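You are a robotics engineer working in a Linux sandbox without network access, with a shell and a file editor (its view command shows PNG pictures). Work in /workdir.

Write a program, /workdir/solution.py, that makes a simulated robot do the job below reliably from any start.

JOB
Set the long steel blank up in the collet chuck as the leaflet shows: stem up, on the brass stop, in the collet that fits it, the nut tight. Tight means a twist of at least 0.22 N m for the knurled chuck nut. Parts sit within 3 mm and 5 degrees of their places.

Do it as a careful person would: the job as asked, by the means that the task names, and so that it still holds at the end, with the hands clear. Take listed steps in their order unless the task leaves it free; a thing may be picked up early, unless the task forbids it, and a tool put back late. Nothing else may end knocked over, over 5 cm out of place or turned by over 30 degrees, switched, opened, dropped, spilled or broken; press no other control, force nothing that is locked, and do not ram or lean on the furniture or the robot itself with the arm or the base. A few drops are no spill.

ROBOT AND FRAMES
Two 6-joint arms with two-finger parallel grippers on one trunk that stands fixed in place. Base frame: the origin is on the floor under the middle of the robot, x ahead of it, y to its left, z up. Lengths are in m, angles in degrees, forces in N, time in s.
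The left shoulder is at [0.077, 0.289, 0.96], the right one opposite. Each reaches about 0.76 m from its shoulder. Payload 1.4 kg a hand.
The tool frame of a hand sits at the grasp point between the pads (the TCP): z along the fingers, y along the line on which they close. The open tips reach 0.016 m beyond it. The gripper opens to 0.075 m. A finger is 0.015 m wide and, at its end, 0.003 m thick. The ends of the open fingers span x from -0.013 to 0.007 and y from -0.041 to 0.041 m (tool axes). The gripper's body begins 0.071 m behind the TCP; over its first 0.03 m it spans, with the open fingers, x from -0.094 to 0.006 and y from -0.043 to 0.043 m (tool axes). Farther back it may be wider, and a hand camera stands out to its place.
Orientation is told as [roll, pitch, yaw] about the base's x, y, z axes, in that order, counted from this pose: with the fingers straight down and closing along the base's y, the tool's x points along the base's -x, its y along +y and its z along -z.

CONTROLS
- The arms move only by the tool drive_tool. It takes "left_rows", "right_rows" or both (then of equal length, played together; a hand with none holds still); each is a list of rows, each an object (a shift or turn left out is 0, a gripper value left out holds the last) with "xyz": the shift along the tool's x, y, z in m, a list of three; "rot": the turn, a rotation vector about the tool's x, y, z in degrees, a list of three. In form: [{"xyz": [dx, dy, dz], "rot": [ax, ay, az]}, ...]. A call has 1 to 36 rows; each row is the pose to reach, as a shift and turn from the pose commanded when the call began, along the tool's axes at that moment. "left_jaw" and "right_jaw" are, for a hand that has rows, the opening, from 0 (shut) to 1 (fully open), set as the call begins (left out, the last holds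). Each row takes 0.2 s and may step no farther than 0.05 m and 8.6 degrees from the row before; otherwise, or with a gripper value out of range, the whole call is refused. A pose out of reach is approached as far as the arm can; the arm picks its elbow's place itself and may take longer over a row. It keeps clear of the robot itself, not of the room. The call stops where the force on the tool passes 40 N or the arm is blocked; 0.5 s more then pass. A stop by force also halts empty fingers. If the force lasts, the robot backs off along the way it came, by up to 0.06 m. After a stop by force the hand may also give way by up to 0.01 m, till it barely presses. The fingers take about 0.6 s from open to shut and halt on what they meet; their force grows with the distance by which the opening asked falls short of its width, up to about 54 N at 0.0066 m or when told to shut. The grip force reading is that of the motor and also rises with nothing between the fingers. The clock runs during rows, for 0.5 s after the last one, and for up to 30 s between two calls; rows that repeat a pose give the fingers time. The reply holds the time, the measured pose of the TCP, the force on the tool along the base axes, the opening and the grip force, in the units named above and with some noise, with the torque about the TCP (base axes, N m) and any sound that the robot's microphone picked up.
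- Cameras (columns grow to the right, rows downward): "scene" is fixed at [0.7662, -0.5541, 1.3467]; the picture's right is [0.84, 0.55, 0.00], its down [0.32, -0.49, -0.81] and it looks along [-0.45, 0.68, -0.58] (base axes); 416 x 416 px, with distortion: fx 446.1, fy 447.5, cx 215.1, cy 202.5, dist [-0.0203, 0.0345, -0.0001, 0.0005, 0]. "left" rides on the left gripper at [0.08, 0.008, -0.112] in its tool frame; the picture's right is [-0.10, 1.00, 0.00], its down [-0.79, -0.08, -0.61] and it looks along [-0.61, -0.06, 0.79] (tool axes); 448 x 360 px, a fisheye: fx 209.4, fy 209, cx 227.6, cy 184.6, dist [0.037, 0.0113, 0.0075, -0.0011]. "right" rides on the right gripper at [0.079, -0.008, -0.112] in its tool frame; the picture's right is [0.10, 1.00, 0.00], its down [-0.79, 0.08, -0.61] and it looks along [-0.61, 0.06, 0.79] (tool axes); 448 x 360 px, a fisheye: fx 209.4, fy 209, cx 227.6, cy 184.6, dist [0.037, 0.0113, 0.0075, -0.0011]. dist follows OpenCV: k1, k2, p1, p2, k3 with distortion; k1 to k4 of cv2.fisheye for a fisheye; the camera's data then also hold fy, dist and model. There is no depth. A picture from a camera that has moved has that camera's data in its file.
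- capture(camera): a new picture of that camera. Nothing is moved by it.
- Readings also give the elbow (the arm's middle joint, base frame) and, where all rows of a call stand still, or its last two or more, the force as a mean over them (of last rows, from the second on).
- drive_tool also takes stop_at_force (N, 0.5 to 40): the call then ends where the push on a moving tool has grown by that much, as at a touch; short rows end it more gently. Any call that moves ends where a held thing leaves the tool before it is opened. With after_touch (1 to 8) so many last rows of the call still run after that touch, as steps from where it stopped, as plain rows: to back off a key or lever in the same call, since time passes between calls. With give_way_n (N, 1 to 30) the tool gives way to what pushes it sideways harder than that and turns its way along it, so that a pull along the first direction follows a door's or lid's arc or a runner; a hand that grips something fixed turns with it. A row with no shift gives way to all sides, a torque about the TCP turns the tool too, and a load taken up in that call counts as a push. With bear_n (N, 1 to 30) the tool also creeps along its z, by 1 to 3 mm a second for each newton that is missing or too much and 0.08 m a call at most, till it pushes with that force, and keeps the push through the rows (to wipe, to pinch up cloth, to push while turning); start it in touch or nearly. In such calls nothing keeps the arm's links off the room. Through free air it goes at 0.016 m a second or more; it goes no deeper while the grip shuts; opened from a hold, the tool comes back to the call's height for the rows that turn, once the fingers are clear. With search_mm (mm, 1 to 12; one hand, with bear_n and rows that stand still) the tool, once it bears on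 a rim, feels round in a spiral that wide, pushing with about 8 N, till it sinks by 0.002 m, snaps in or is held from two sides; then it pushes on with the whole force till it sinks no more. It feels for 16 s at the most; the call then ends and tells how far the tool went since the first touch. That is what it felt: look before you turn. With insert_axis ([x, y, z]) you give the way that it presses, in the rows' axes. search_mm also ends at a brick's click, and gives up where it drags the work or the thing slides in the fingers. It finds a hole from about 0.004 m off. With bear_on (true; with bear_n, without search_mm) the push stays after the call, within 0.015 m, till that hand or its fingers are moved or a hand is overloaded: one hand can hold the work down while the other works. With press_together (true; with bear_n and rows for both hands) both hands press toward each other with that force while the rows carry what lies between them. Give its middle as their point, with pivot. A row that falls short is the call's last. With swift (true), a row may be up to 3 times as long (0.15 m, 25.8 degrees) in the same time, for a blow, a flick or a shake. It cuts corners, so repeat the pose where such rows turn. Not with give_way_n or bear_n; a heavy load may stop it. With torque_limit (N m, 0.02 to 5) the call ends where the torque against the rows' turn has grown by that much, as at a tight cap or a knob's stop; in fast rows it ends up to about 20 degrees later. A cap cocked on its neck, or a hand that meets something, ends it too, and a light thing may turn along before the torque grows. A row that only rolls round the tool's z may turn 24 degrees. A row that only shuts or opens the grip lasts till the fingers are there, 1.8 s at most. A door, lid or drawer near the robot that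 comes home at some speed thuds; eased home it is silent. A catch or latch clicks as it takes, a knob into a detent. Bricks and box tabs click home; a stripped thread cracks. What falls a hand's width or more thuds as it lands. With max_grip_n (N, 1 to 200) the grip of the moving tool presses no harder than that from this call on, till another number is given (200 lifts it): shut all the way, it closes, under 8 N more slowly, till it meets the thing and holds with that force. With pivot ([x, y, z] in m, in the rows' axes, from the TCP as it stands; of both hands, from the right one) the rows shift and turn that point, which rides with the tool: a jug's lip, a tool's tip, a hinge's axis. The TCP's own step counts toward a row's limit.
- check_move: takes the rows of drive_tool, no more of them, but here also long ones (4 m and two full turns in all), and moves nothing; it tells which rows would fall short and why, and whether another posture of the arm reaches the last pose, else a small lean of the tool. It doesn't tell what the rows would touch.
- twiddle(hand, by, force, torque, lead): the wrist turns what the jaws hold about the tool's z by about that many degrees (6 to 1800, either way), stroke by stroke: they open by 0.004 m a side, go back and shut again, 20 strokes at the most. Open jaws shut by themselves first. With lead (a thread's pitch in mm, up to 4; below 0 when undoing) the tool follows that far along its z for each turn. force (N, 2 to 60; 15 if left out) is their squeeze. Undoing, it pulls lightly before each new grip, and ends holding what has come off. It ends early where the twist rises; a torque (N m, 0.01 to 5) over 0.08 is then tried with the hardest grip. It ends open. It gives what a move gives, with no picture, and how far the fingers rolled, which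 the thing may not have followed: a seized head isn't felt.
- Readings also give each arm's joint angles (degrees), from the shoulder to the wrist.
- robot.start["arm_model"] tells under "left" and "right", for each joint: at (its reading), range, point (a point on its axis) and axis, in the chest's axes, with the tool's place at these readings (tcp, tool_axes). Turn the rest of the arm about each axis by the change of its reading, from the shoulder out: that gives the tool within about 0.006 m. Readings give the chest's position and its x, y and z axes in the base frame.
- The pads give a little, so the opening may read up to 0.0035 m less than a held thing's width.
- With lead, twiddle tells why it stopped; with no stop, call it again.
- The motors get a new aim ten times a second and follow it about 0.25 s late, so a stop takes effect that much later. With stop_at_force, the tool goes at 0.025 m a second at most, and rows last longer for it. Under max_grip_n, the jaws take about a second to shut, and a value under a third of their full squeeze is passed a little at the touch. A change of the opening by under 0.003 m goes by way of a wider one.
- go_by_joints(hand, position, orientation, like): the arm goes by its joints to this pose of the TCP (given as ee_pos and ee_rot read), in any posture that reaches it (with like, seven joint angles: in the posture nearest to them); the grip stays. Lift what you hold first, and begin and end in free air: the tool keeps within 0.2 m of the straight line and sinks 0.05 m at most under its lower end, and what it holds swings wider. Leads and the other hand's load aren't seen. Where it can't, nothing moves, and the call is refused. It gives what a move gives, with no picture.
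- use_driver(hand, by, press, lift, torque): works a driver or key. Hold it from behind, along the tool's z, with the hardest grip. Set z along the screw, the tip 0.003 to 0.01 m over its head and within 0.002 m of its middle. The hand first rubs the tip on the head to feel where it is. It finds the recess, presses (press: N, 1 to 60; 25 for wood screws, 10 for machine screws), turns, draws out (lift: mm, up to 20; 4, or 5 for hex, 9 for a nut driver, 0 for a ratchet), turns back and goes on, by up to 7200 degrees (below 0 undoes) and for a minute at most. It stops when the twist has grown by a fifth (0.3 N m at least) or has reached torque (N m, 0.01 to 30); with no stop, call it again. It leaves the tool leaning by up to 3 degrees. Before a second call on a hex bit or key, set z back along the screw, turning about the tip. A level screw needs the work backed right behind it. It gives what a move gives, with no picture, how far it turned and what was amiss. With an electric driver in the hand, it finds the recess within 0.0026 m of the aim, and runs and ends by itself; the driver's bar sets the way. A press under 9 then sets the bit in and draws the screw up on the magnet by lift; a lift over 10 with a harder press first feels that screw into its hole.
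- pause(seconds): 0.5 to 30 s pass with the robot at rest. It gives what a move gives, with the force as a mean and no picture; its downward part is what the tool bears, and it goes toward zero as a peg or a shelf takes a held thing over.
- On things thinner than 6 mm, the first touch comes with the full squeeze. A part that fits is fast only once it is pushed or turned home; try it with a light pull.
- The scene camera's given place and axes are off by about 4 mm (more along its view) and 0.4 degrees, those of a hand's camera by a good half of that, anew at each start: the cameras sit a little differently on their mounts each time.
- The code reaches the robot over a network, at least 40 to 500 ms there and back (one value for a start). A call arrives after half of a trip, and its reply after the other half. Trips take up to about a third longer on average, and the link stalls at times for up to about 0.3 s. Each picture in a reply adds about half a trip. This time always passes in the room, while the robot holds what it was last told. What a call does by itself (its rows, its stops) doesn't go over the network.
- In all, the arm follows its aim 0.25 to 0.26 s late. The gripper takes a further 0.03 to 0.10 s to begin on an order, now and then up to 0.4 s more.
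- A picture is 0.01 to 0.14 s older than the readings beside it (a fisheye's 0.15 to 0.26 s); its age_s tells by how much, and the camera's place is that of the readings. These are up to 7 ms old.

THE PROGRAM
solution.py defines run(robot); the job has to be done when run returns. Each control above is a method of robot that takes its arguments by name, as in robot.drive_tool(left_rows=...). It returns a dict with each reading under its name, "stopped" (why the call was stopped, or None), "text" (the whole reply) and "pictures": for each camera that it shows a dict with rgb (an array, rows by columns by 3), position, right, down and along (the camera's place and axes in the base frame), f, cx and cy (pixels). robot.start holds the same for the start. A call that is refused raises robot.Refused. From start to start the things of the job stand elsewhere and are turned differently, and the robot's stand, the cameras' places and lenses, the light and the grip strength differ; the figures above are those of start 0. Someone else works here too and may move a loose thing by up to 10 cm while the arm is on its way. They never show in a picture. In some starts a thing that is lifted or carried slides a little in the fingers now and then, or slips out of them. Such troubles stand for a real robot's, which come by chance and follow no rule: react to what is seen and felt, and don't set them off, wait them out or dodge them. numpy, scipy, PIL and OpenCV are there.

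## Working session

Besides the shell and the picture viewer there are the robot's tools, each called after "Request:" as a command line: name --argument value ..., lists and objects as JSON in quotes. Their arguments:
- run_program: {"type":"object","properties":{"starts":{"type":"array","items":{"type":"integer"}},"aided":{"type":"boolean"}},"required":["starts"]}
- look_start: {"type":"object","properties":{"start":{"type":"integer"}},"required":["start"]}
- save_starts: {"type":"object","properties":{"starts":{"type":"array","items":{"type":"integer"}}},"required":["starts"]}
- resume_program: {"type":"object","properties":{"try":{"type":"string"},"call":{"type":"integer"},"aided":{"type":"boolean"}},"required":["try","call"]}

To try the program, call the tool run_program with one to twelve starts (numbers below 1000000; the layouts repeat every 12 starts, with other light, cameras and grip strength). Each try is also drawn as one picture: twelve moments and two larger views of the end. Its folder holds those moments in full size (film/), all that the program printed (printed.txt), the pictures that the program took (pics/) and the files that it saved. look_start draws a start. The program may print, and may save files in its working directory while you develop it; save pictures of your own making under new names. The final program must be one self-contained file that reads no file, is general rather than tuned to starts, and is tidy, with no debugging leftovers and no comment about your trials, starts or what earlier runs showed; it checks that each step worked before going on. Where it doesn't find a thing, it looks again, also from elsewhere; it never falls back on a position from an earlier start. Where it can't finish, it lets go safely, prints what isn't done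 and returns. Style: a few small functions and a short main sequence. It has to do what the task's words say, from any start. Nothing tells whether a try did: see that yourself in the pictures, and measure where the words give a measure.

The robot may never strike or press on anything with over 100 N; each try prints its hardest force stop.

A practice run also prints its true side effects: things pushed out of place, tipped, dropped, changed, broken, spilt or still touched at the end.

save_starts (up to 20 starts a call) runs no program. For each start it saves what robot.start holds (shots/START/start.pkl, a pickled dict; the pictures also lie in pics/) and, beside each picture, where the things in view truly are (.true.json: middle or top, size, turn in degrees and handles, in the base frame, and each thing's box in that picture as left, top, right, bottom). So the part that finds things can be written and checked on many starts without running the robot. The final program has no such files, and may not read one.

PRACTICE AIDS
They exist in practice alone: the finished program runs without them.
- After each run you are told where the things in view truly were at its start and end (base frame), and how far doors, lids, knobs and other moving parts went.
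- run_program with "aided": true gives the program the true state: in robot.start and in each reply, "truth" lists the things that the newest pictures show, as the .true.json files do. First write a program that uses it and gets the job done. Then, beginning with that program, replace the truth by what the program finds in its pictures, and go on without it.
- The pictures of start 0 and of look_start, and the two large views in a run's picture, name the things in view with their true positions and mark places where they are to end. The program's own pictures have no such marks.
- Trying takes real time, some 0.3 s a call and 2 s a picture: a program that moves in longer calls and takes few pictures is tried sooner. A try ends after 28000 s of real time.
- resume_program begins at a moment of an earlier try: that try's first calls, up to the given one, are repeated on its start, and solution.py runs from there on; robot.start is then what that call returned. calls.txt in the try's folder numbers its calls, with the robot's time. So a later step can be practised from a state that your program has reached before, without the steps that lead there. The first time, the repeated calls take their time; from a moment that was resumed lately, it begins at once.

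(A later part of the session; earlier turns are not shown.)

View /workdir/runs/002_start8/pics/000_scene.png

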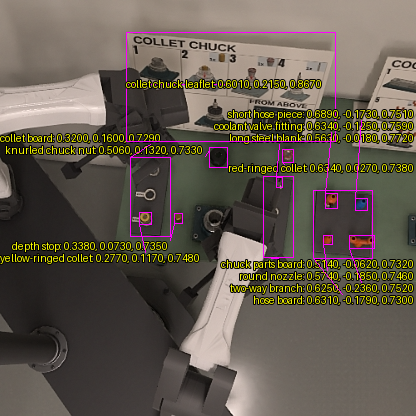

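```bash
cd /workdir; mkdir -p dev; cat > dev/base.py <<'EOF'
import numpy as np, cv2, pickle
from scipy.spatial.transform import Rotation as Rot
DOWN = np.diag([-1., 1., -1.])
def ori(r, p, y): return Rot.from_euler('xyz', [r, p, y], degrees=True).as_matrix() @ DOWN
def rpy(R): return Rot.from_matrix(R @ DOWN).as_euler('xyz', degrees=True)
LOG = []
def save():
    pickle.dump(LOG, open('log.pkl', 'wb'))
class Arm:
    def __init__(s, robot, side):
        s.robot, s.side = robot, side
        s.take(robot.start)
        s.cp, s.cR = s.p.copy(), s.R.copy()
    def take(s, r):
        s.r = r
        s.p = np.array(r[s.side + '_ee_pos']); s.R = ori(*r[s.side + '_ee_rot'])
        s.f = np.array(r[s.side + '_contact_force']); s.w = r[s.side + '_grip_width']
        return r
    def show(s, tag=''):
        r = s.r
        print(tag, 't', r['clock'], 'cmd', s.cp.round(4), rpy(s.cR).round(1), 'err', ((s.p - s.cp) * 1000).round(1), (rpy(s.R) - rpy(s.cR)).round(1), 'F', s.f, 'T', r[s.side + '_wrist_torque'], 'w', s.w, r[s.side + '_grip_force'], r[s.side+'_joint angles'], r['stopped'])
    def move(s, p, R=None, jaw=None, step=0.03, turn=8., hold=0, **kw):
        p = np.array(p, float); R = s.cR if R is None else R
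        d = s.cR.T @ (p - s.cp); w = Rot.from_matrix(s.cR.T @ R).as_rotvec(degrees=True)
        n = int(max(1, np.ceil(np.linalg.norm(d) / step), np.ceil(np.linalg.norm(w) / turn)))
        rows = [dict(xyz=(d * min(k, n) / n).tolist(), rot=(w * min(k, n) / n).tolist()) for k in range(1, n + 1 + hold)]
        kw[s.side + '_rows'] = rows
        if jaw is not None: kw[s.side + '_jaw'] = jaw
        s.take(s.robot.drive_tool(**kw))
        s.cp, s.cR = p, R
        s.show()
        return s.r
    def look(s, tag=''):
        r = s.robot.capture(camera=s.side)
        LOG.append((tag, r))
        return r['pictures'][s.side]
EOF
cat dev/base.py > solution.py; cat >> solution.py <<'EOF'
def run(robot):
    L = Arm(robot, 'left'); Rr = Arm(robot, 'right')
    r = Rr.move([0.22, -0.42, 1.0])
    print(r['text']); print(r.keys(), r['pictures'].keys())
    u = np.array([np.cos(np.radians(-42)), np.sin(np.radians(-42)), 0]); n = np.array([-u[1], u[0], 0])
    c = np.array([0.606, 0.169, 0.867])
    for a in (-0.14, -0.04, 0.05, 0.15):
        L.move(c + a * u - 0.085 * n + [0, 0, 0.12], ori(0, -40, 45), hold=2)
        L.look('leaf')
    for a in (0.13, 0, -0.14):
        L.move(c + a * u - 0.12 * n + [0, 0, 0.02], ori(0, -30, 45), hold=2)
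        L.look('leaf')
    L.move([0.42, 0.03, 0.95], ori(0, 0, 0), hold=2); L.look('chuck')
    L.move([0.42, 0.0, 0.88], ori(0, 0, 0), hold=2); L.look('chuck')
    L.move([0.44, 0.0, 0.85], ori(0, 0, 0), hold=2); L.look('chuck')
    L.move([0.48, 0.0, 0.82], ori(0, 0, 0), hold=2); L.look('chuck')
    r = robot.capture(camera='scene'); LOG.append(('scene', r)); print(r['text'], r.keys())
    save()
EOF
```

```text
(no output)
```

Request:
run_program --starts '[0]' --aided true

```text
start 0: the program ran to its end; ended at 34 s after 24 calls; force stops 0; side effects: none; picture: runs/003_start0/film.png
truly, at the start (base frame, m): depth stop middle [0.583, -0.093, 0.735], turned 144.0 degrees; red-ringed collet middle [0.455, 0.123, 0.738], turned -141.0 degrees; long steel blank middle [0.579, -0.004, 0.772], turned -38.0 degrees; knurled chuck nut middle [0.489, 0.046, 0.733], turned 11.0 degrees; yellow-ringed collet middle [0.277, 0.117, 0.748], turned -45.0 degrees; blue-ringed collet middle [0.364, 0.204, 0.748], turned -45.0 degrees; collet board middle [0.32, 0.16, 0.729], turned -45.0 degrees; collet chuck leaflet middle [0.606, 0.169, 0.867], turned -42.0 degrees; chuck parts board middle [0.538, -0.055, 0.732], turned -38.0 degrees; round nozzle middle [0.574, -0.185, 0.746], turned -45.0 degrees; coolant valve fitting middle [0.634, -0.125, 0.759], turned -45.0 degrees; two-way branch middle [0.625, -0.236, 0.752], turned -45.0 degrees; hose board middle [0.631, -0.179, 0.73], turned -45.0 degrees
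truly, at the end (base frame, m): depth stop middle [0.583, -0.093, 0.735], turned 144.0 degrees; red-ringed collet middle [0.455, 0.123, 0.738], turned -141.0 degrees; long steel blank middle [0.579, -0.004, 0.772], turned -38.0 degrees; knurled chuck nut middle [0.489, 0.046, 0.733], turned 11.0 degrees; yellow-ringed collet middle [0.277, 0.117, 0.748], turned -45.0 degrees; collet board middle [0.32, 0.16, 0.729], turned -45.0 degrees; blue-ringed collet middle [0.364, 0.204, 0.748], turned -45.0 degrees; collet chuck leaflet middle [0.606, 0.169, 0.867], turned -42.0 degrees; chuck parts board middle [0.538, -0.055, 0.732], turned -38.0 degrees; coolant valve fitting middle [0.634, -0.125, 0.759], turned -45.0 degrees; round nozzle middle [0.574, -0.185, 0.746], turned -45.0 degrees; hose board middle [0.631, -0.179, 0.73], turned -45.0 degrees; short hose piece middle [0.689, -0.173, 0.751], turned -45.0 degrees; two-way branch middle [0.625, -0.236, 0.752], turned -45.0 degrees
rip_force', 'left_joint angles', 'left_elbow', 'right_ee_pos', 'right_ee_rot', 'right_contact_force', 'right_wrist_torque', 'right_grip_width', 'right_grip_force', 'right_joint angles', 'right_elbow', "right joints allow a turn about the tool's z of", 'chest position', 'chest axes', 'truth', 'pictures']) dict_keys([])
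 t 5.7 cmd [0.4451 0.1995 0.987 ] [  0. -40.  45.] err [-2.5  0.2 -0.4] [ 0.3  0.2 -0.6] F [-1.6  0.9 -0.8] T [0.02, -0.01, -0.03] w 0.0751 0.1 [24.6, 15.7, 0.0, 88.2, 59.9, 126.9, 63.7] None
 t 8.6 cmd [0.5194 0.1326 0.987 ] [  0. -40.  45.] err [-1.3  0.3  1.2] [-0.   0.2 -0.4] F [-0.2  0.1  0.6] T [0.01, 0.01, 0.0] w 0.0751 0.0 [28.2, 42.8, 0.0, 46.7, 76.8, 127.7, 68.2] None
 t 10.4 cmd [0.5863 0.0724 0.987 ] [  0. -40.  45.] err [-52.5  45.4  -2. ] [ 1.1  0.4 -1.1] F [-1.8  1.9  0.2] T [-0.02, 0.01, 0.01] w 0.0751 0.0 [28.9, 57.1, 0.0, 20.9, 89.6, 127.9, 68.9] None
 t 12.2 cmd [0.6606 0.0055 0.987 ] [  0. -40.  45.] err [-123.3  110.2   -2.4] [-0.3  0.1  0.1] F [ 1.  -1.1  1.3] T [0.0, 0.03, 0.02] w 0.0751 0.0 [29.0, 57.1, 0.0, 21.1, 88.6, 128.0, 69.4] None
 t 15.1 cmd [ 0.6223 -0.0072  0.887 ] [  0. -30.  45.] err [-121.3  110.2   -1.2] [-0.6 -0.4  0.3] F [-5.4  3.5 -1.4] T [-0.02, -0.02, -0.03] w 0.0751 0.1 [29.3, 44.1, 0.0, 65.4, 61.0, 119.0, 71.9] None
 t 18.1 cmd [0.5257 0.0798 0.887 ] [  0. -30.  45.] err [-122.   110.3   -1.6] [-0.3 -0.3  0.2] F [ 2.1 -1.  -0.2] T [0.0, -0.01, 0.02] w 0.0751 0.0 [24.6, 15.7, 0.0, 109.2, 43.4, 118.2, 66.8] None
 t 21.1 cmd [0.4217 0.1735 0.887 ] [  0. -30.  45.] err [-120.8  110.6   -2.8] [-0.5 -0.4  0.4] F [ 1.5 -1.  -0.1] T [0.02, -0.06, 0.03] w 0.0751 0.0 [13.0, -13.8, 0.0, 139.9, 36.3, 115.3, 54.3] None
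 t 24.5 cmd [0.42 0.03 0.95] [0. 0. 0.] err [-122.9  112.8   -3. ] [-0.3 -0.4  0.1] F [-1.9  1.1 -0.3] T [0.02, 0.0, -0.01] w 0.0751 0.0 [29.2, 10.9, 0.0, 100.1, 68.5, 90.0, 29.2] None
 t 27.2 cmd [0.42 0.   0.88] [0. 0. 0.] err [-121.7  111.5   -1.9] [-0.3 -0.3 -0.2] F [-0.4  0.5  0.5] T [0.01, 0.01, -0.02] w 0.0751 0.1 [33.7, 18.3, 0.0, 106.9, 54.4, 89.9, 33.5] None
 t 29.7 cmd [0.44 0.   0.85] [0. 0. 0.] err [-122.   111.5   -1.8] [-0.2 -0.2  0. ] F [-1.7  0.   0.7] T [0.04, 0.0, 0.01] w 0.0751 0.0 [31.9, 24.3, 0.0, 105.8, 49.6, 89.9, 32.0] None
 t 32.1 cmd [0.48 0.   0.82] [0. 0. 0.] err [-122.2  112.2   -1.5] [-0.2 -0.2  0.1] F [-2.3  0.7  1.3] T [-0.01, 0.02, 0.03] w 0.0751 0.1 [28.8, 33.9, 0.0, 98.4, 47.5, 90.0, 28.8] None
taken dict_keys(['stopped', 'text', 'taken', 'truth', 'pictures'])
```

```bash
cd /workdir; ls runs/003_start0 runs/003_start0/*/; head -30 runs/003_start0/printed.txt | cut -c1-600; cat runs/003_start0/calls.txt | cut -c1-150 | head
cat > dev/mont.py <<'EOF'
import sys, cv2, numpy as np
def mont(files, out, cols=3, scale=1.0, rot=False, crop=None):
    ims=[]
    for f in files:
        im=cv2.imread(f) if isinstance(f,str) else f
        if crop: im=im[crop[1]:crop[3],crop[0]:crop[2]]
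        if rot: im=im[::-1,::-1]
        im=cv2.resize(im,None,fx=scale,fy=scale,interpolation=cv2.INTER_CUBIC)
        if isinstance(f,str): cv2.putText(im,f.split('/')[-1][:-4],(3,14),0,0.45,(0,255,255),1)
        ims.append(im)
    H=max(i.shape[0] for i in ims); W=max(i.shape[1] for i in ims)
    rows=(len(ims)+cols-1)//cols
    o=np.zeros((rows*H,cols*W,3),np.uint8)
    for k,i in enumerate(ims): o[k//cols*H:k//cols*H+i.shape[0],k%cols*W:k%cols*W+i.shape[1]]=i
    cv2.imwrite(out,o)
if __name__=='__main__':
    import argparse
    a=argparse.ArgumentParser(); a.add_argument('files',nargs='+'); a.add_argument('-o',default='/workdir/v/m.png'); a.add_argument('-c',type=int,default=3); a.add_argument('-s',type=float,default=1); a.add_argument('-r',action='store_true'); a.add_argument('--crop',type=int,nargs=4)
    a=a.parse_args(); mont(a.files,a.o,a.c,a.s,a.r,a.crop)
EOF
python3 dev/mont.py $(ls runs/003_start0/pics/*left.png | tail -11 | head -4) -r -c 2 -s 2
```

```text
runs/003_start0:
calls.txt
film
film.png
log.pkl
pics
printed.txt
solution.py

runs/003_start0/film/:
00_0s.png
01_6s.png
02_6s.png
03_11s.png
04_18s.png
05_18s.png
06_25s.png
07_25s.png
08_30s.png
09_33s.png
10_33s.png
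11_34s.png

runs/003_start0/pics/:
000_left.json
000_left.png
000_right.json
000_right.png
000_scene.json
000_scene.png
004_left.json
004_left.png
006_left.json
006_left.png
008_left.json
008_left.png
011_left.json
011_left.png
013_left.json
013_left.png
016_left.json
016_left.png
018_left.json
018_left.png
021_left.json
021_left.png
023_left.json
023_left.png
026_left.json
026_left.png
028_left.json
028_left.png
029_scene.json
029_scene.png
 t 2.7 cmd [ 0.22 -0.42  1.  ] [ 0.2 -0.1  0.1] err [-0.9 -0.6 -0.7] [-0.3  0.3 -0.1] F [-1.7  1.  -1.4] T [-0.08, 0.02, -0.05] w 0.0751 0.1 [-30.6, -7.6, 0.0, 107.3, 80.4, 90.1, -30.6] None
clock: 2.7
left_ee_pos: [0.3121, 0.118, 0.9684]
left_ee_rot: [0.3, 0.1, -0.1]
left_contact_force: [-0.5, -0.2, 0.0]
left_wrist_torque: [0.0, 0.02, 0.02]
left_grip_width: 0.0751
left_grip_force: 0.1
left_joint angles: [31.7, 16.8, 0.0, 87.9, 75.5, 90.2, 31.6]
left_elbow: [0.1429, 0.2484, 1.2135]
right_ee_pos: [0.2191, -0.4206, 0.9993]
right_ee_rot: [-0.1, 0.2, 0.0]
right_contact_force: [-1.7, 1.0, -1.4]
right_wrist_torque: [-0.08, 0.02, -0.05]
right_grip_width: 0.0751
right_grip_force: 0.1
right_joint angles: [-30.6, -7.6, 0.0, 107.3, 80.4, 90.1, -30.6]
right_elbow: [0.0463, -0.292, 1.2233]
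right joints allow a turn about the tool's z of: [160.0, -90.0]
chest position: [0.0, -0.0, 0.96]
chest axes: [[1.0, 0.0, 0.0], [0.0, 1.0, 0.0], [0.0, 0.0, 1.0]]
dict_keys(['stopped', 'text', 'clock', 'left_ee_pos', 'left_ee_rot', 'left_contact_force', 'left_wrist_torque', 'left_grip_width', 'left_grip_force', 'left_joint angles', 'left_elbow', 'right_ee_pos', 'right_ee_rot', 'right_contact_force', 'right_wrist_torque', 'right_grip_width', 'right_grip_force', 'right_joint angles', 'right_elbow', "right joints allow a turn about the tool's z of", 'chest position', 'chest axes', 'truth', 'pictures']) dict_keys([])
 t 5.7 cmd [0.4451 0.1995 0.987 ] [  0. -40.  45.] err [-2.5  0.2 -0.4] [ 0.3  0.2 -0.6] F [-1.6  0.9 -0.8] T [0.02, -0.01, -0.03] w 0.0751 0.1 [24.6, 15.7, 0.0, 88.2, 59.9, 126.9, 63.7] None
 t 8.6 cmd [0.5194 0.1326 0.987 ] [  0. -40.  45.] err [-1.3  0.3  1.2] [-0.   0.2 -0.4] F [-0.2  0.1  0.6] T [0.01, 0.01, 0.0] w 0.0751 0.0 [28.2, 42.8, 0.0, 46.7, 76.8, 127.7, 68.2] None
 t 10.4 cmd [0.5863 0.0724 0.987 ] [  0. -40.  45.] err [-52.5  45.4  -2. ] [ 1.1  0.4 -1.1] F [-1.8  1.9  0.2] T [-0.02, 0.01, 0.01] w 0.0751 0.0 [28.9, 57.1, 0.0, 20.9, 89.6, 127.9, 68.9] None
 t 12.2 cmd [0.6606 0.0055 0.987 ] [  0. -40.  45.] err [-123.3  110.2   -2.4] [-0.3  0.1  0.1] F [ 1.  -1.1  1.3] T [0.0, 0.03, 0.02] w 0.0751 0.0 [29.0, 57.1, 0.0, 21.1, 88.6, 128.0, 69.4] None
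 t 15.1 cmd [ 0.6223 -0.0072  0.887 ] [  0. -30.  45.] err [-121.3  110.2   -1.2] [-0.6 -0.4  0.3] F [-5.4  3.5 -1.4] T [-0.02, -0.02, -0.03] w 0.0751 0.1 [29.3, 44.1, 0.0, 65.4, 61.0, 119.0, 71.9] None
 t 18.1 cmd [0.5257 0.0798 0.887 ] [  0. -30.  45.] err [-122.   110.3   -1.6] [-0.3 -0.3  0.2] F [ 2.1 -1.  -0.2] T [0.0, -0.01, 0.02] w 0.0751 0.0 [24.6, 15.7, 0.0, 109.2, 43.4, 118.2, 66.8] None
 t 21.1 cmd [0.4217 0.1735 0.887 ] [  0. -30.  45.] err [-120.8  110.6   -2.8] [-0.5 -0.4  0.4] F [ 1.5 -1.  -0.1] T [0.02, -0.06, 0.03] w 0.0751 0.0 [13.0, -13.8, 0.0, 139.9, 36.3, 115.3, 54.3] None
 t 24.5 cmd [0.42 0.03 0.95] [0. 0. 0.] err [-122.9  112.8   -3. ] [-0.3 -0.4  0.1] F [-1.9  1.1 -0.3] T [0.02, 0.0, -0.01] w 0.0751 0.0 [29.2, 10.9, 0.0, 100.1, 68.5, 90.0, 29.2] None
1 2.7 s drive_tool
2 5.7 s drive_tool
3 6.2 s capture
4 8.6 s drive_tool
5 9.0 s capture
6 10.4 s drive_tool
7 10.8 s capture
8 12.2 s drive_tool
9 12.7 s capture
10 15.1 s drive_tool
```

View /workdir/v/m.png

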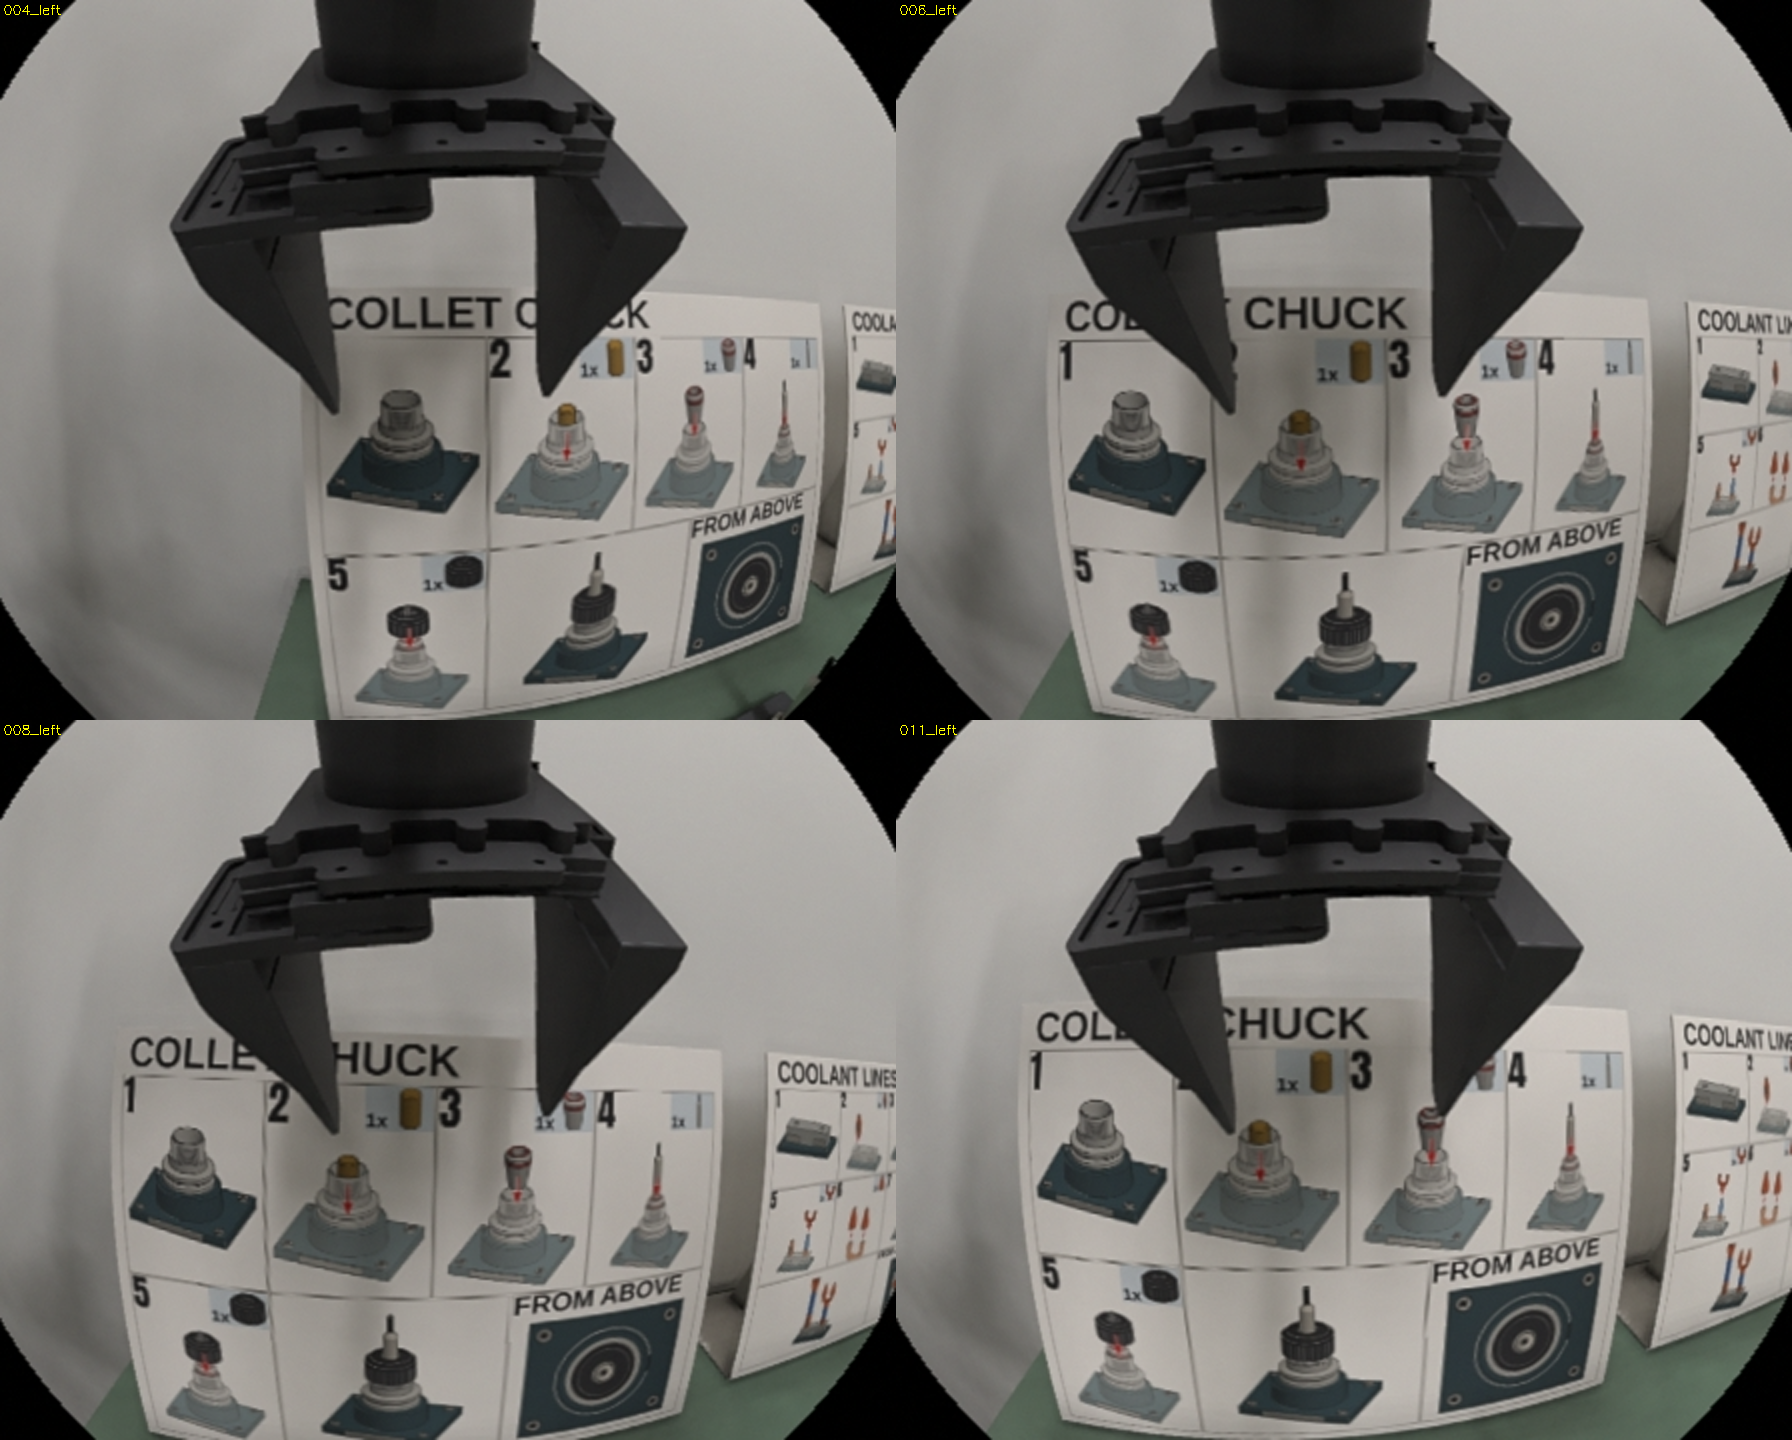

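```bash
cd /workdir; python3 dev/mont.py $(ls runs/003_start0/pics/*left.png | tail -4) -r -c 2 -s 2
```

```text
(no output)
```

View /workdir/v/m.png

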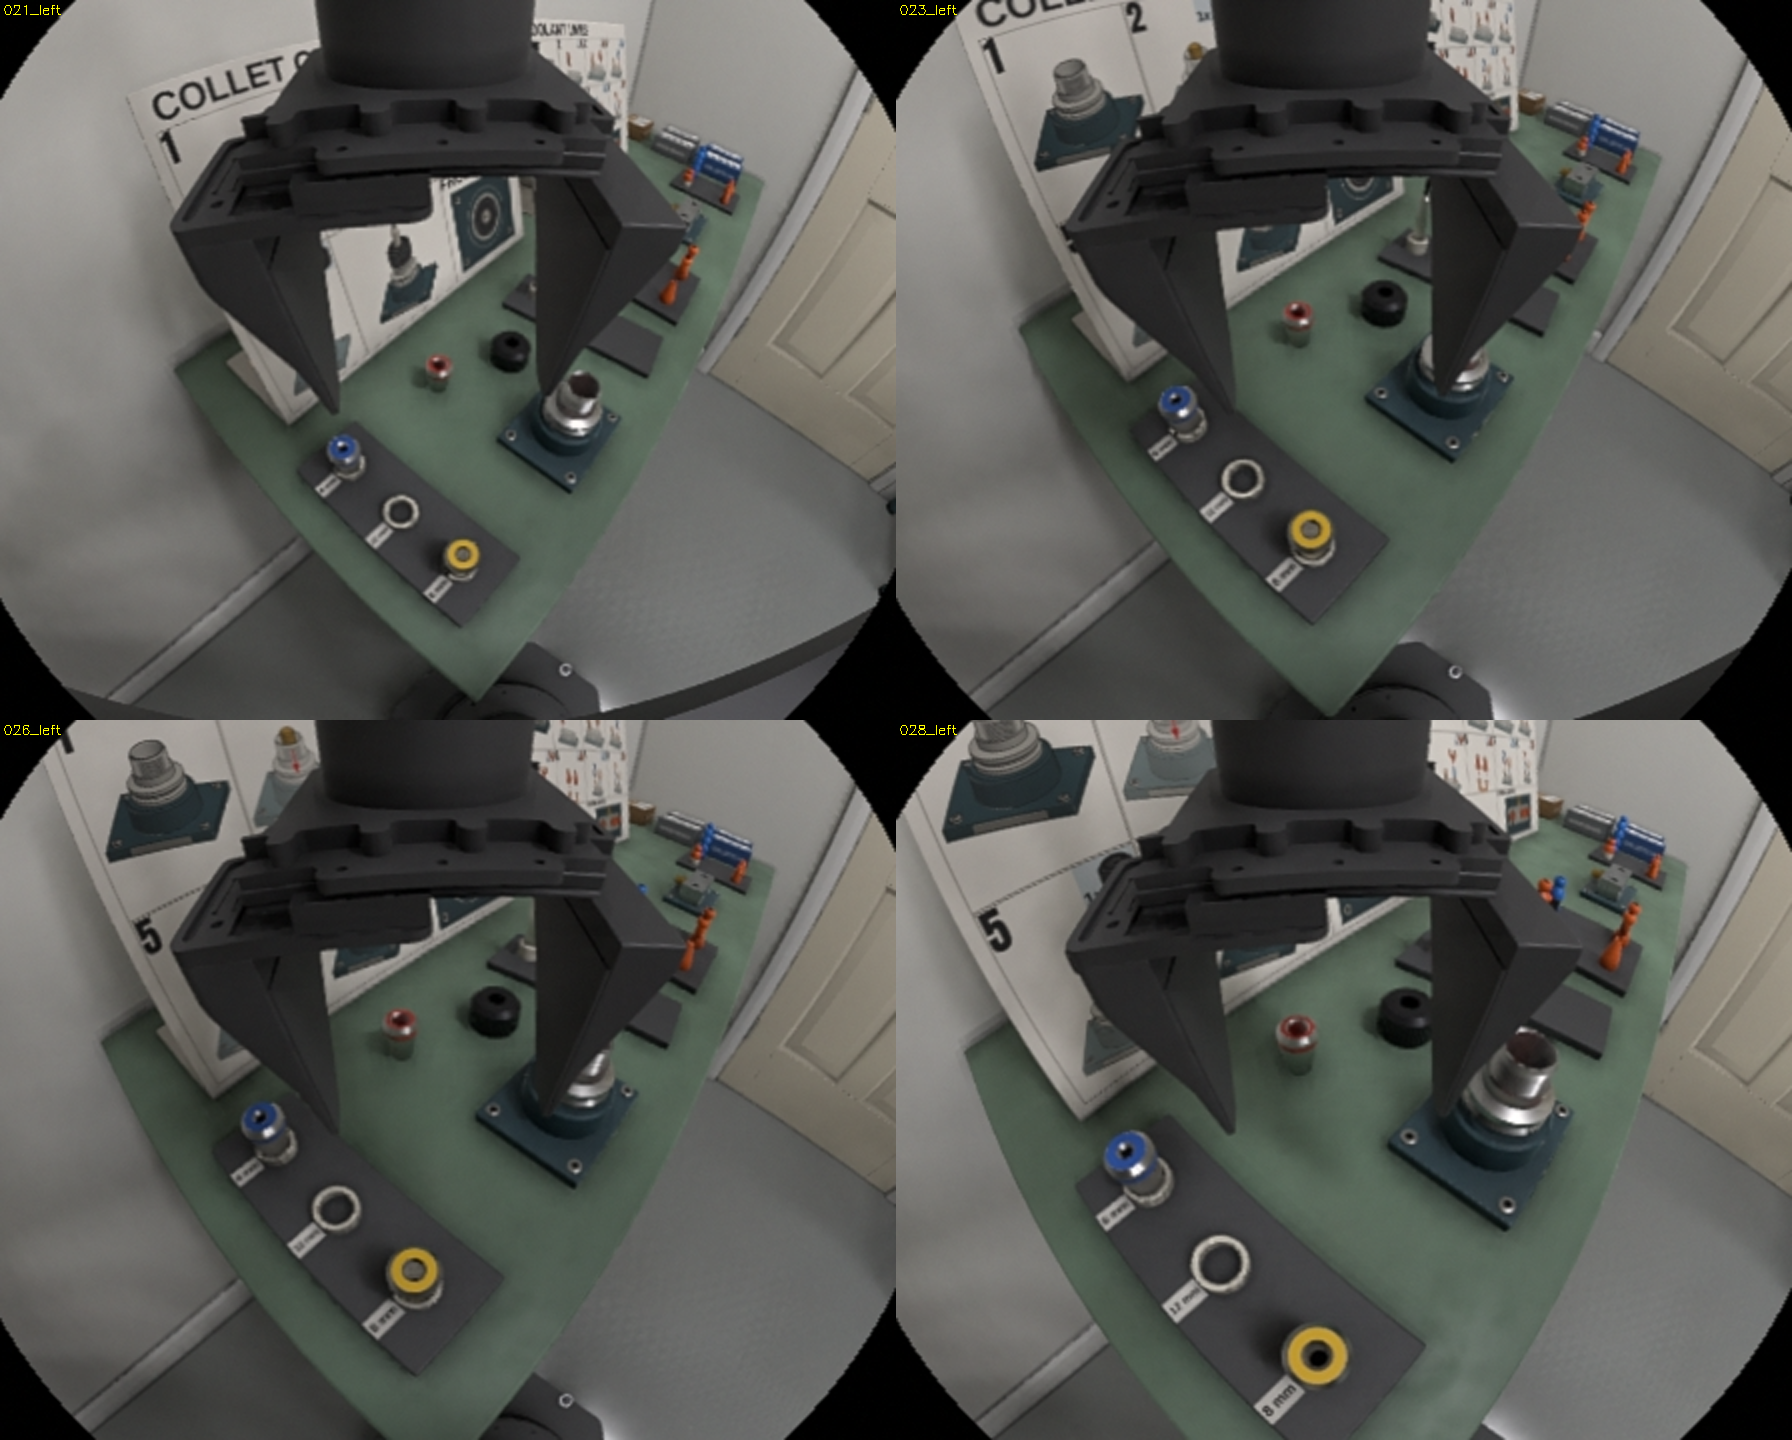

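View /workdir/runs/003_start0/film.png

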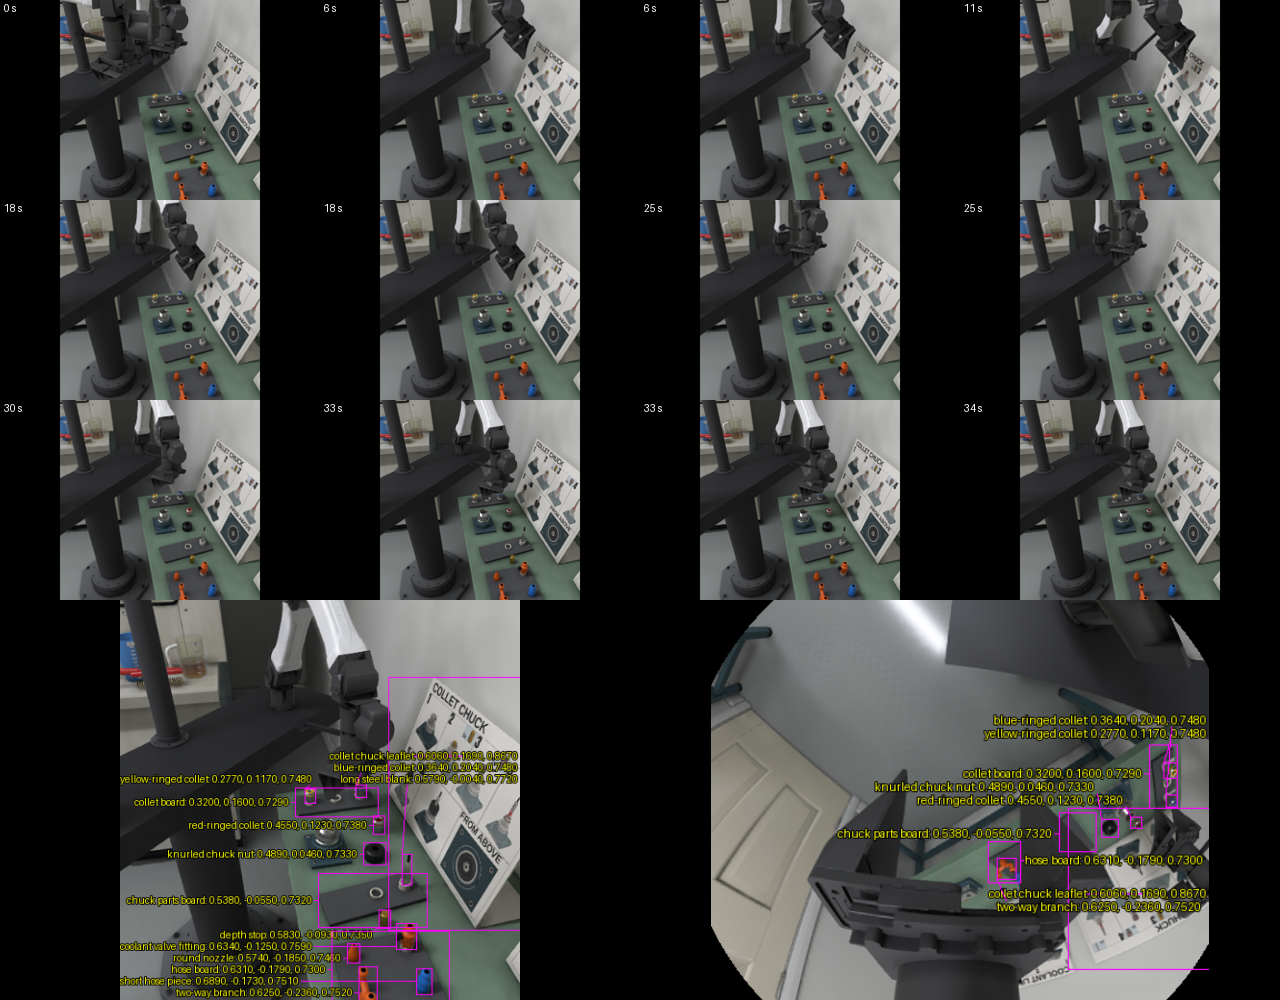

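```bash
cd /workdir; python3 -c "import torch" ; python3 -c "import numba"; python3 -c "import mujoco"; python3 -c "import matplotlib; print('mpl')"; python3 -c "import sklearn"; which gcc g++; cat > dev/cam.py <<'EOF'
import numpy as np, cv2, pickle
from scipy.spatial.transform import Rotation as Rot
from scipy.optimize import least_squares
np.set_printoptions(suppress=True, linewidth=200, precision=4)
DOWN = np.diag([-1., 1., -1.])
def ori(r, p, y): return Rot.from_euler('xyz', [r, p, y], degrees=True).as_matrix() @ DOWN
def campose(pic):
    R = np.array([pic['right'], pic['down'], pic['along']]).T
    u, _, v = np.linalg.svd(R)
    return np.array(pic['position']), u @ v
def proj(pic, X, pose=None):
    p, R = pose or campose(pic)
    c = (np.asarray(X) - p) @ R
    k = pic['dist']
    if pic['model'] == 'fisheye':
        r = np.hypot(c[..., 0], c[..., 1]); t = np.arctan2(r, c[..., 2])
        s = t * (1 + k[0]*t**2 + k[1]*t**4 + k[2]*t**6 + k[3]*t**8) / np.maximum(r, 1e-9)
        x, y = c[..., 0]*s, c[..., 1]*s
    else:
        x, y = c[..., 0]/c[..., 2], c[..., 1]/c[..., 2]; r2 = x*x+y*y; s = 1+k[0]*r2+k[1]*r2*r2
        x, y = x*s+2*k[2]*x*y+k[3]*(r2+2*x*x), y*s+k[2]*(r2+2*y*y)+2*k[3]*x*y
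    return np.stack([pic['f']*x+pic['cx'], pic['fy']*y+pic['cy']], -1)
def rays(pic, uv, pose=None):
    p, R = pose or campose(pic)
    uv = np.asarray(uv, float)
    x, y = (uv[..., 0]-pic['cx'])/pic['f'], (uv[..., 1]-pic['cy'])/pic['fy']
    d = np.hypot(x, y); k = pic['dist']; t = d.copy()
    for _ in range(12): t = d/(1 + k[0]*t**2 + k[1]*t**4 + k[2]*t**6 + k[3]*t**8)
    s = np.sin(t)/np.maximum(d, 1e-9)
    return np.stack([x*s, y*s, np.cos(t)], -1) @ R.T
EOF
cat > dev/t1.py <<'EOF'
from cam import *
import json,glob
L=pickle.load(open('/workdir/runs/003_start0/log.pkl','rb'))
print(L[-2][1]['truth'] if not isinstance(L[-2][1]['truth'],list) else L[-2][1]['truth'][:2], L[-2][1]['taken'])
for f in sorted(glob.glob('/workdir/shots/*/pics/000_[lr]*.true.json')):
    pic=json.load(open(f.replace('.true',''))); T=[t for t in json.load(open(f))['things'] if max(t['size'])<0.1]
    if len(T)<4: continue
    X=np.array([t['centre'] for t in T]); b=np.array([t['box'] for t in T]); uv=(b[:,:2]+b[:,2:])/2
    d=uv-proj(pic,X)
    print(f[15:], len(T), d.mean(0).round(1), d.std(0).round(1))
EOF
cd dev; python3 t1.py
```

```text
[{'name': 'depth stop', 'centre': [0.583, -0.093, 0.735], 'size': [0.017, 0.017, 0.03], 'yaw': 144.0, 'tilt': 0, 'foot_top_z': [0.72, 0.75]}, {'name': 'red-ringed collet', 'centre': [0.455, 0.123, 0.738], 'size': [0.026, 0.026, 0.036], 'yaw': -141.0, 'tilt': 0, 'foot_top_z': [0.72, 0.756]}] Traceback (most recent call last):
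  File "<string>", line 1, in <module>
    import torch
ModuleNotFoundError: No module named 'torch'
Traceback (most recent call last):
  File "<string>", line 1, in <module>
    import numba
ModuleNotFoundError: No module named 'numba'
Traceback (most recent call last):
  File "<string>", line 1, in <module>
    import matplotlib; print('mpl')
    ^^^^^^^^^^^^^^^^^
ModuleNotFoundError: No module named 'matplotlib'
Traceback (most recent call last):
  File "<string>", line 1, in <module>
    import sklearn
ModuleNotFoundError: No module named 'sklearn'
which: no gcc in (/usr/local/sbin:/usr/local/bin:/usr/sbin:/usr/bin:/sbin:/bin)
which: no g++ in (/usr/local/sbin:/usr/local/bin:/usr/sbin:/usr/bin:/sbin:/bin)
Traceback (most recent call last):
  File "/workdir/dev/t1.py", line 8, in <module>
    X=np.array([t['centre'] for t in T]); b=np.array([t['box'] for t in T]); uv=(b[:,:2]+b[:,2:])/2
                                                      ~^^^^^^^
KeyError: 'box'
```

```bash
cd /workdir/dev; sed -i "s/if max(t\['size'\])<0.1\]/if max(t['size'])<0.1 and 'box' in t]/" t1.py; python3 t1.py | tail -n +2; cat ../shots/0/pics/000_left.true.json | cut -c1-600
```

```text
0/pics/000_left.true.json 7 [ 3.5 -6.8] [3.1 3.8]
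0/pics/000_right.true.json 8 [-6.   9.3] [0.4 1.1]
1/pics/000_left.true.json 7 [  5.7 -10. ] [3.2 3.6]
1/pics/000_right.true.json 7 [-0.8  6.3] [2.  1.2]
10/pics/000_left.true.json 6 [ 8.7 11.3] [4.3 1.5]
10/pics/000_right.true.json 7 [2.8 1. ] [3.5 2.8]
11/pics/000_left.true.json 9 [-0.6  4.7] [2.7 4.5]
11/pics/000_right.true.json 8 [10.3  3.7] [2.2 2.1]
2/pics/000_left.true.json 7 [ 0.1 -4.3] [2.1 2.1]
2/pics/000_right.true.json 10 [1.4 1.2] [3.5 3.9]
3/pics/000_left.true.json 4 [-2.3  3.9] [1.6 0.6]
3/pics/000_right.true.json 5 [5.1 2.8] [2.1 1.9]
4/pics/000_left.true.json 8 [-9.5 -7.3] [0.8 1.1]
4/pics/000_right.true.json 6 [9.2 5.5] [1.2 2.7]
5/pics/000_left.true.json 9 [-9.3 -0.8] [0.9 1.2]
5/pics/000_right.true.json 10 [7.  8.5] [2.2 3.8]
6/pics/000_left.true.json 9 [2.9 4. ] [4.  2.8]
6/pics/000_right.true.json 8 [16.3 10.3] [0.8 1.7]
7/pics/000_left.true.json 7 [-6.1  9.1] [3.3 2.7]
7/pics/000_right.true.json 10 [ 4.8 -1.5] [1.9 1.7]
8/pics/000_left.true.json 7 [-3.5  3.7] [2.  1.5]
8/pics/000_right.true.json 9 [8.8 5.3] [1.7 1.8]
9/pics/000_left.true.json 6 [ 7.6 -2.2] [7.  2.2]
9/pics/000_right.true.json 7 [-5.5  0.3] [0.8 3.1]
{"time_s": 0.0, "things": [{"name": "depth stop", "centre": [0.583, -0.093, 0.735], "size": [0.017, 0.017, 0.03], "yaw": 144.0, "tilt": 0, "foot_top_z": [0.72, 0.75]}, {"name": "red-ringed collet", "centre": [0.455, 0.123, 0.738], "size": [0.026, 0.026, 0.036], "yaw": -141.0, "tilt": 0, "foot_top_z": [0.72, 0.756], "box": [234, 153, 247, 171]}, {"name": "long steel blank", "centre": [0.579, -0.004, 0.772], "size": [0.012, 0.012, 0.085], "yaw": -38.0, "tilt": 0, "foot_top_z": [0.73, 0.815], "box": [182, 205, 191, 233]}, {"name": "knurled chuck nut", "centre": [0.489, 0.046, 0.733], "size": [0.0
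```

```bash
cd /workdir/dev; python3 -c "
from cam import *
L=pickle.load(open('/workdir/runs/003_start0/log.pkl','rb'))
r=L[-2][1]
print([(t['name'],t.get('box')) for t in r['truth']]); print(r['pictures']['left'].keys(), repr(r['taken']), r['text'])
"
python3 - <<'EOF'
import pickle, numpy as np
from scipy.spatial.transform import Rotation as Rot
np.set_printoptions(suppress=True, linewidth=200, precision=4)
for side in ['left','right']:
  for i in [0,3,4]:
    m=pickle.load(open(f'/workdir/shots/{i}/start.pkl','rb'))['arm_model'][side]
    # zero config
    q=np.array([0,0,0,90,90,90,0.]); R=np.eye(3); t=np.zeros(3); out=[]
    for a,p,ax,qq in zip(m['at'],m['point'],m['axis'],q):
        p=np.array(p);ax=np.array(ax)
        out.append(np.r_[R@p+t,R@ax])
        r=Rot.from_rotvec(ax*np.radians(qq-a)).as_matrix()
        t=R@(p-r@p)+t; R=R@r
    if i==0: print(np.array(out))
    print(side,i,R@m['tcp']+t,(R@np.array(m['tool_axes']).T).ravel())
EOF
```

```text
[('depth stop', None), ('red-ringed collet', None), ('long steel blank', None), ('knurled chuck nut', None), ('yellow-ringed collet', None), ('collet board', None), ('blue-ringed collet', None), ('collet chuck leaflet', None), ('chuck parts board', None), ('coolant valve fitting', None), ('round nozzle', None), ('hose board', None), ('short hose piece', None), ('two-way branch', None)]
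dict_keys(['position', 'right', 'down', 'along', 'f', 'cx', 'cy', 'fy', 'dist', 'model', 'age_s', 'rgb']) '' taken
[[ 0.06    0.3    -0.0409  0.      0.     -1.    ]
 [ 0.08    0.3     0.      0.0001  1.      0.    ]
 [ 0.08    0.3     0.      0.      0.      0.    ]
 [ 0.08    0.3     0.2639  0.0001  1.     -0.    ]
 [ 0.325   0.2999  0.324   0.0001  1.      0.    ]
 [ 0.3645  0.2999  0.25    1.     -0.0001 -0.0001]
 [ 0.325   0.3     0.2147  0.0001  0.0001  1.    ]]
left 0 [0.281  0.3    0.0837] [-1.      0.     -0.0001  0.      1.     -0.0001  0.0001 -0.0001 -1.    ]
left 3 [0.281  0.2999 0.0837] [-1.     -0.      0.0002  0.      1.     -0.     -0.0002 -0.     -1.    ]
left 4 [0.281  0.3    0.0837] [-1.      0.0001  0.      0.0001  1.      0.      0.      0.     -1.    ]
[[ 0.06   -0.3    -0.0409  0.      0.      1.    ]
 [ 0.08   -0.2999  0.      0.      1.      0.    ]
 [ 0.08   -0.2999  0.      0.      0.      0.    ]
 [ 0.08   -0.3     0.264   0.      1.      0.    ]
 [ 0.325  -0.3     0.324   0.      1.      0.    ]
 [ 0.3645 -0.3     0.25   -1.      0.     -0.    ]
 [ 0.325  -0.3     0.2147 -0.     -0.     -1.    ]]
right 0 [ 0.281  -0.3     0.0837] [-1.     -0.0001 -0.     -0.0001  1.     -0.      0.     -0.     -1.    ]
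right 3 [ 0.281  -0.3     0.0837] [-1.      0.      0.0001  0.      1.      0.0001 -0.0001  0.0001 -1.    ]
right 4 [ 0.281  -0.3     0.0837] [-1.      0.0001  0.      0.0001  1.     -0.     -0.0001 -0.     -1.    ]
```

```bash
cd /workdir/dev; cat > kin.py <<'EOF'
import numpy as np
from scipy.spatial.transform import Rotation as Rot
DOWN = np.diag([-1., 1., -1.])
def ori(r, p, y): return Rot.from_euler('xyz', [r, p, y], degrees=True).as_matrix() @ DOWN
LO = np.array([-148, -88, 2, -88, 2, -118.]); HI = np.array([173, 118, 175, 88, 178, 118.])
def ik(side, p, R):
    sg = 1 if side == 'left' else -1
    W = np.asarray(p) - R @ [0.044, 0, 0.1663] - [0.06, 0.3 * sg, 0.96]
    a = np.arctan2(W[1], W[0])
    phi, j5, j6 = Rot.from_matrix(Rot.from_euler('z', -a).as_matrix() @ R @ DOWN).as_euler('YXZ')
    r, h = np.hypot(W[0], W[1]) - 0.02 + 0.074 * np.sin(phi), W[2] + 0.074 * np.cos(phi)
    A, B, d = 0.264, np.hypot(0.245, 0.06), np.hypot(r, h)
    if d > A + B or d < 0.05: return None
    q2 = np.arctan2(r, h) - np.arccos((A * A + d * d - B * B) / (2 * A * d))
    q3 = np.arccos((d * d - A * A - B * B) / (2 * A * B)) + np.arctan2(0.06, 0.245)
    return np.degrees([-a * sg, q2, q3, phi + np.pi - q2 - q3, np.pi / 2 + j5 * sg, j6 * sg])
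def ok(side, p, R, m=3):
    q = ik(side, p, R)
    return q is not None and (q > LO + m).all() and (q < HI - m).all() and q[2] > 28
EOF
cat > t2.py <<'EOF'
from kin import *
print(ik('left',[0.3121, 0.118, 0.9684],ori(.3,.1,-.1)), ik('right',[0.2996, -0.1475, 1.0037],ori(.2,-.1,.1)), ik('left',[0.5181,0.1329,0.9882],ori(0,-39.8,44.6)))
for name,p in [('stop3',[0.69,-0.039,0.745]),('nut10',[0.679,-0.024,0.74]),('col8',[0.634,0.027,0.75]),('blank2',[0.622,0.001,0.79])]:
    print(name)
    for side in ['left','right']:
        s=''
        for yaw in range(-180,180,15):
            P=[pt for pt in range(-90,91,2) if ok(side,p,ori(0,pt,yaw))]
            if P: s+=f' {yaw}:[{min(P)},{max(P)}]'
        print('  ',side,s)
EOF
python3 t2.py
```

```text
[31.68526475 16.82410711 87.86352938 75.55468004 90.20318182 31.5854326 ] [28.2135013  10.97604973 87.11848917 81.72301557 89.87071874 28.1135326 ] [ 28.22325984  42.69329634  46.85051063  76.6330695  127.70236778
  68.08337969]
stop3
   left  -60:[-84,-80] -45:[-90,-64] -30:[-90,-62] -15:[-90,-64] 0:[-90,-72]
   right  -15:[-90,-62] 0:[-90,-54] 15:[-90,-50] 30:[-90,-50] 45:[-90,-54] 60:[-90,-62]
nut10
   left  -60:[-90,-66] -45:[-90,-58] -30:[-90,-54] -15:[-90,-56] 0:[-90,-62]
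   right  -15:[-90,-62] 0:[-90,-52] 15:[-90,-48] 30:[-90,-48] 45:[-90,-52] 60:[-90,-60]
col8
   left  -90:[-86,-86] -75:[-90,-52] -60:[-90,-42] -45:[-90,-38] -30:[-90,-36] -15:[-90,-36] 0:[-90,-40] 15:[-90,-46] 30:[-90,-62]
   right  -15:[-90,-60] 0:[-90,-48] 15:[-90,-44] 30:[-90,-44] 45:[-90,-44] 60:[-90,-48] 75:[-90,-60]
blank2
   left  -90:[-90,-76] -75:[-90,-50] -60:[-90,-42] -45:[-90,-38] -30:[-90,-38] -15:[-90,-38] 0:[-90,-40] 15:[-90,-48] 30:[-90,-66]
   right  -30:[-90,-68] -15:[-90,-48] 0:[-90,-42] 15:[-90,-38] 30:[-90,-38] 45:[-90,-38] 60:[-90,-42] 75:[-90,-52] 90:[-90,-76]
```

```bash
cd /workdir; (cat dev/base.py; tail -n +5 dev/kin.py) > solution.py; cat >> solution.py <<'EOF'
def run(robot):
    L = Arm(robot, 'left'); Rr = Arm(robot, 'right')
    Rr.move([0.22, -0.42, 1.0], ori(0,0,0))
    C = np.array([0.40, 0.01, 0.79])
    def go(A, p, R, tag):
        if not ok(A.side, p, R): print('skip', p, rpy(R)); return
        A.move(p, R, hold=1); A.look(tag); LOG[-1] = (tag, LOG[-1][1], A.r)
    for A, sg in ((L, 1), (Rr, -1)):
        for d, o in [((0,0,.13),(0,0,0)), ((0.04,0,.09),(0,0,0)), ((0.08,0,.04),(0,0,0)), ((0,0,.05),(0,0,0)), ((-0.06,0,.04),(0,0,0)),
                     ((0,0,.06),(0,0,-45)), ((0,0,.06),(0,0,-90)), ((0,0,.06),(0,0,45)), ((0,0,.06),(0,-25,-40)), ((0,0,.06),(0,-45,-40)), ((-0.03,0.03,.05),(0,-50,-40)),
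                     ((0,0,.08),(20,0,0)), ((0,0,.08),(-20,0,0)), ((0,0,.08),(0,20,0)), ((-0.04,0.14,.06),(0,0,-30)), ((-0.04,-0.1,.06),(0,0,20)), ((0.09,0.06,.08),(0,-10,-30)), ((0,0,.13),(0,0,0))]:
            go(A, C + np.array(d) * [1, sg, 1], ori(o[0], o[1], o[2] * sg), 'chuck')
        if A is L: L.move([0.2, 0.36, 1.0], ori(0,0,0))
    # look at the other gripper
    Rr.move([0.33, -0.17, 0.95], ori(0,0,0))
    go(L, [0.33, 0.02, 1.0], ori(0, -45, -90), 'grip')
    Rr.move([0.33, -0.17, 0.95], ori(0,0,0), jaw=0.0, hold=3); L.look('grip')
    Rr.move([0.33, -0.20, 0.95], ori(0,0,-85), jaw=1.0); L.look('grip')
    Rr.move([0.33, -0.20, 0.95], ori(0,0,-85), jaw=0.3, hold=3); L.look('grip'); Rr.look('grip')
    Rr.move([0.33, -0.20, 0.95], ori(0,0,-85), jaw=0., hold=3); Rr.look('grip')
    robot.capture(camera='scene')
    save()
EOF
```

```text
(no output)
```

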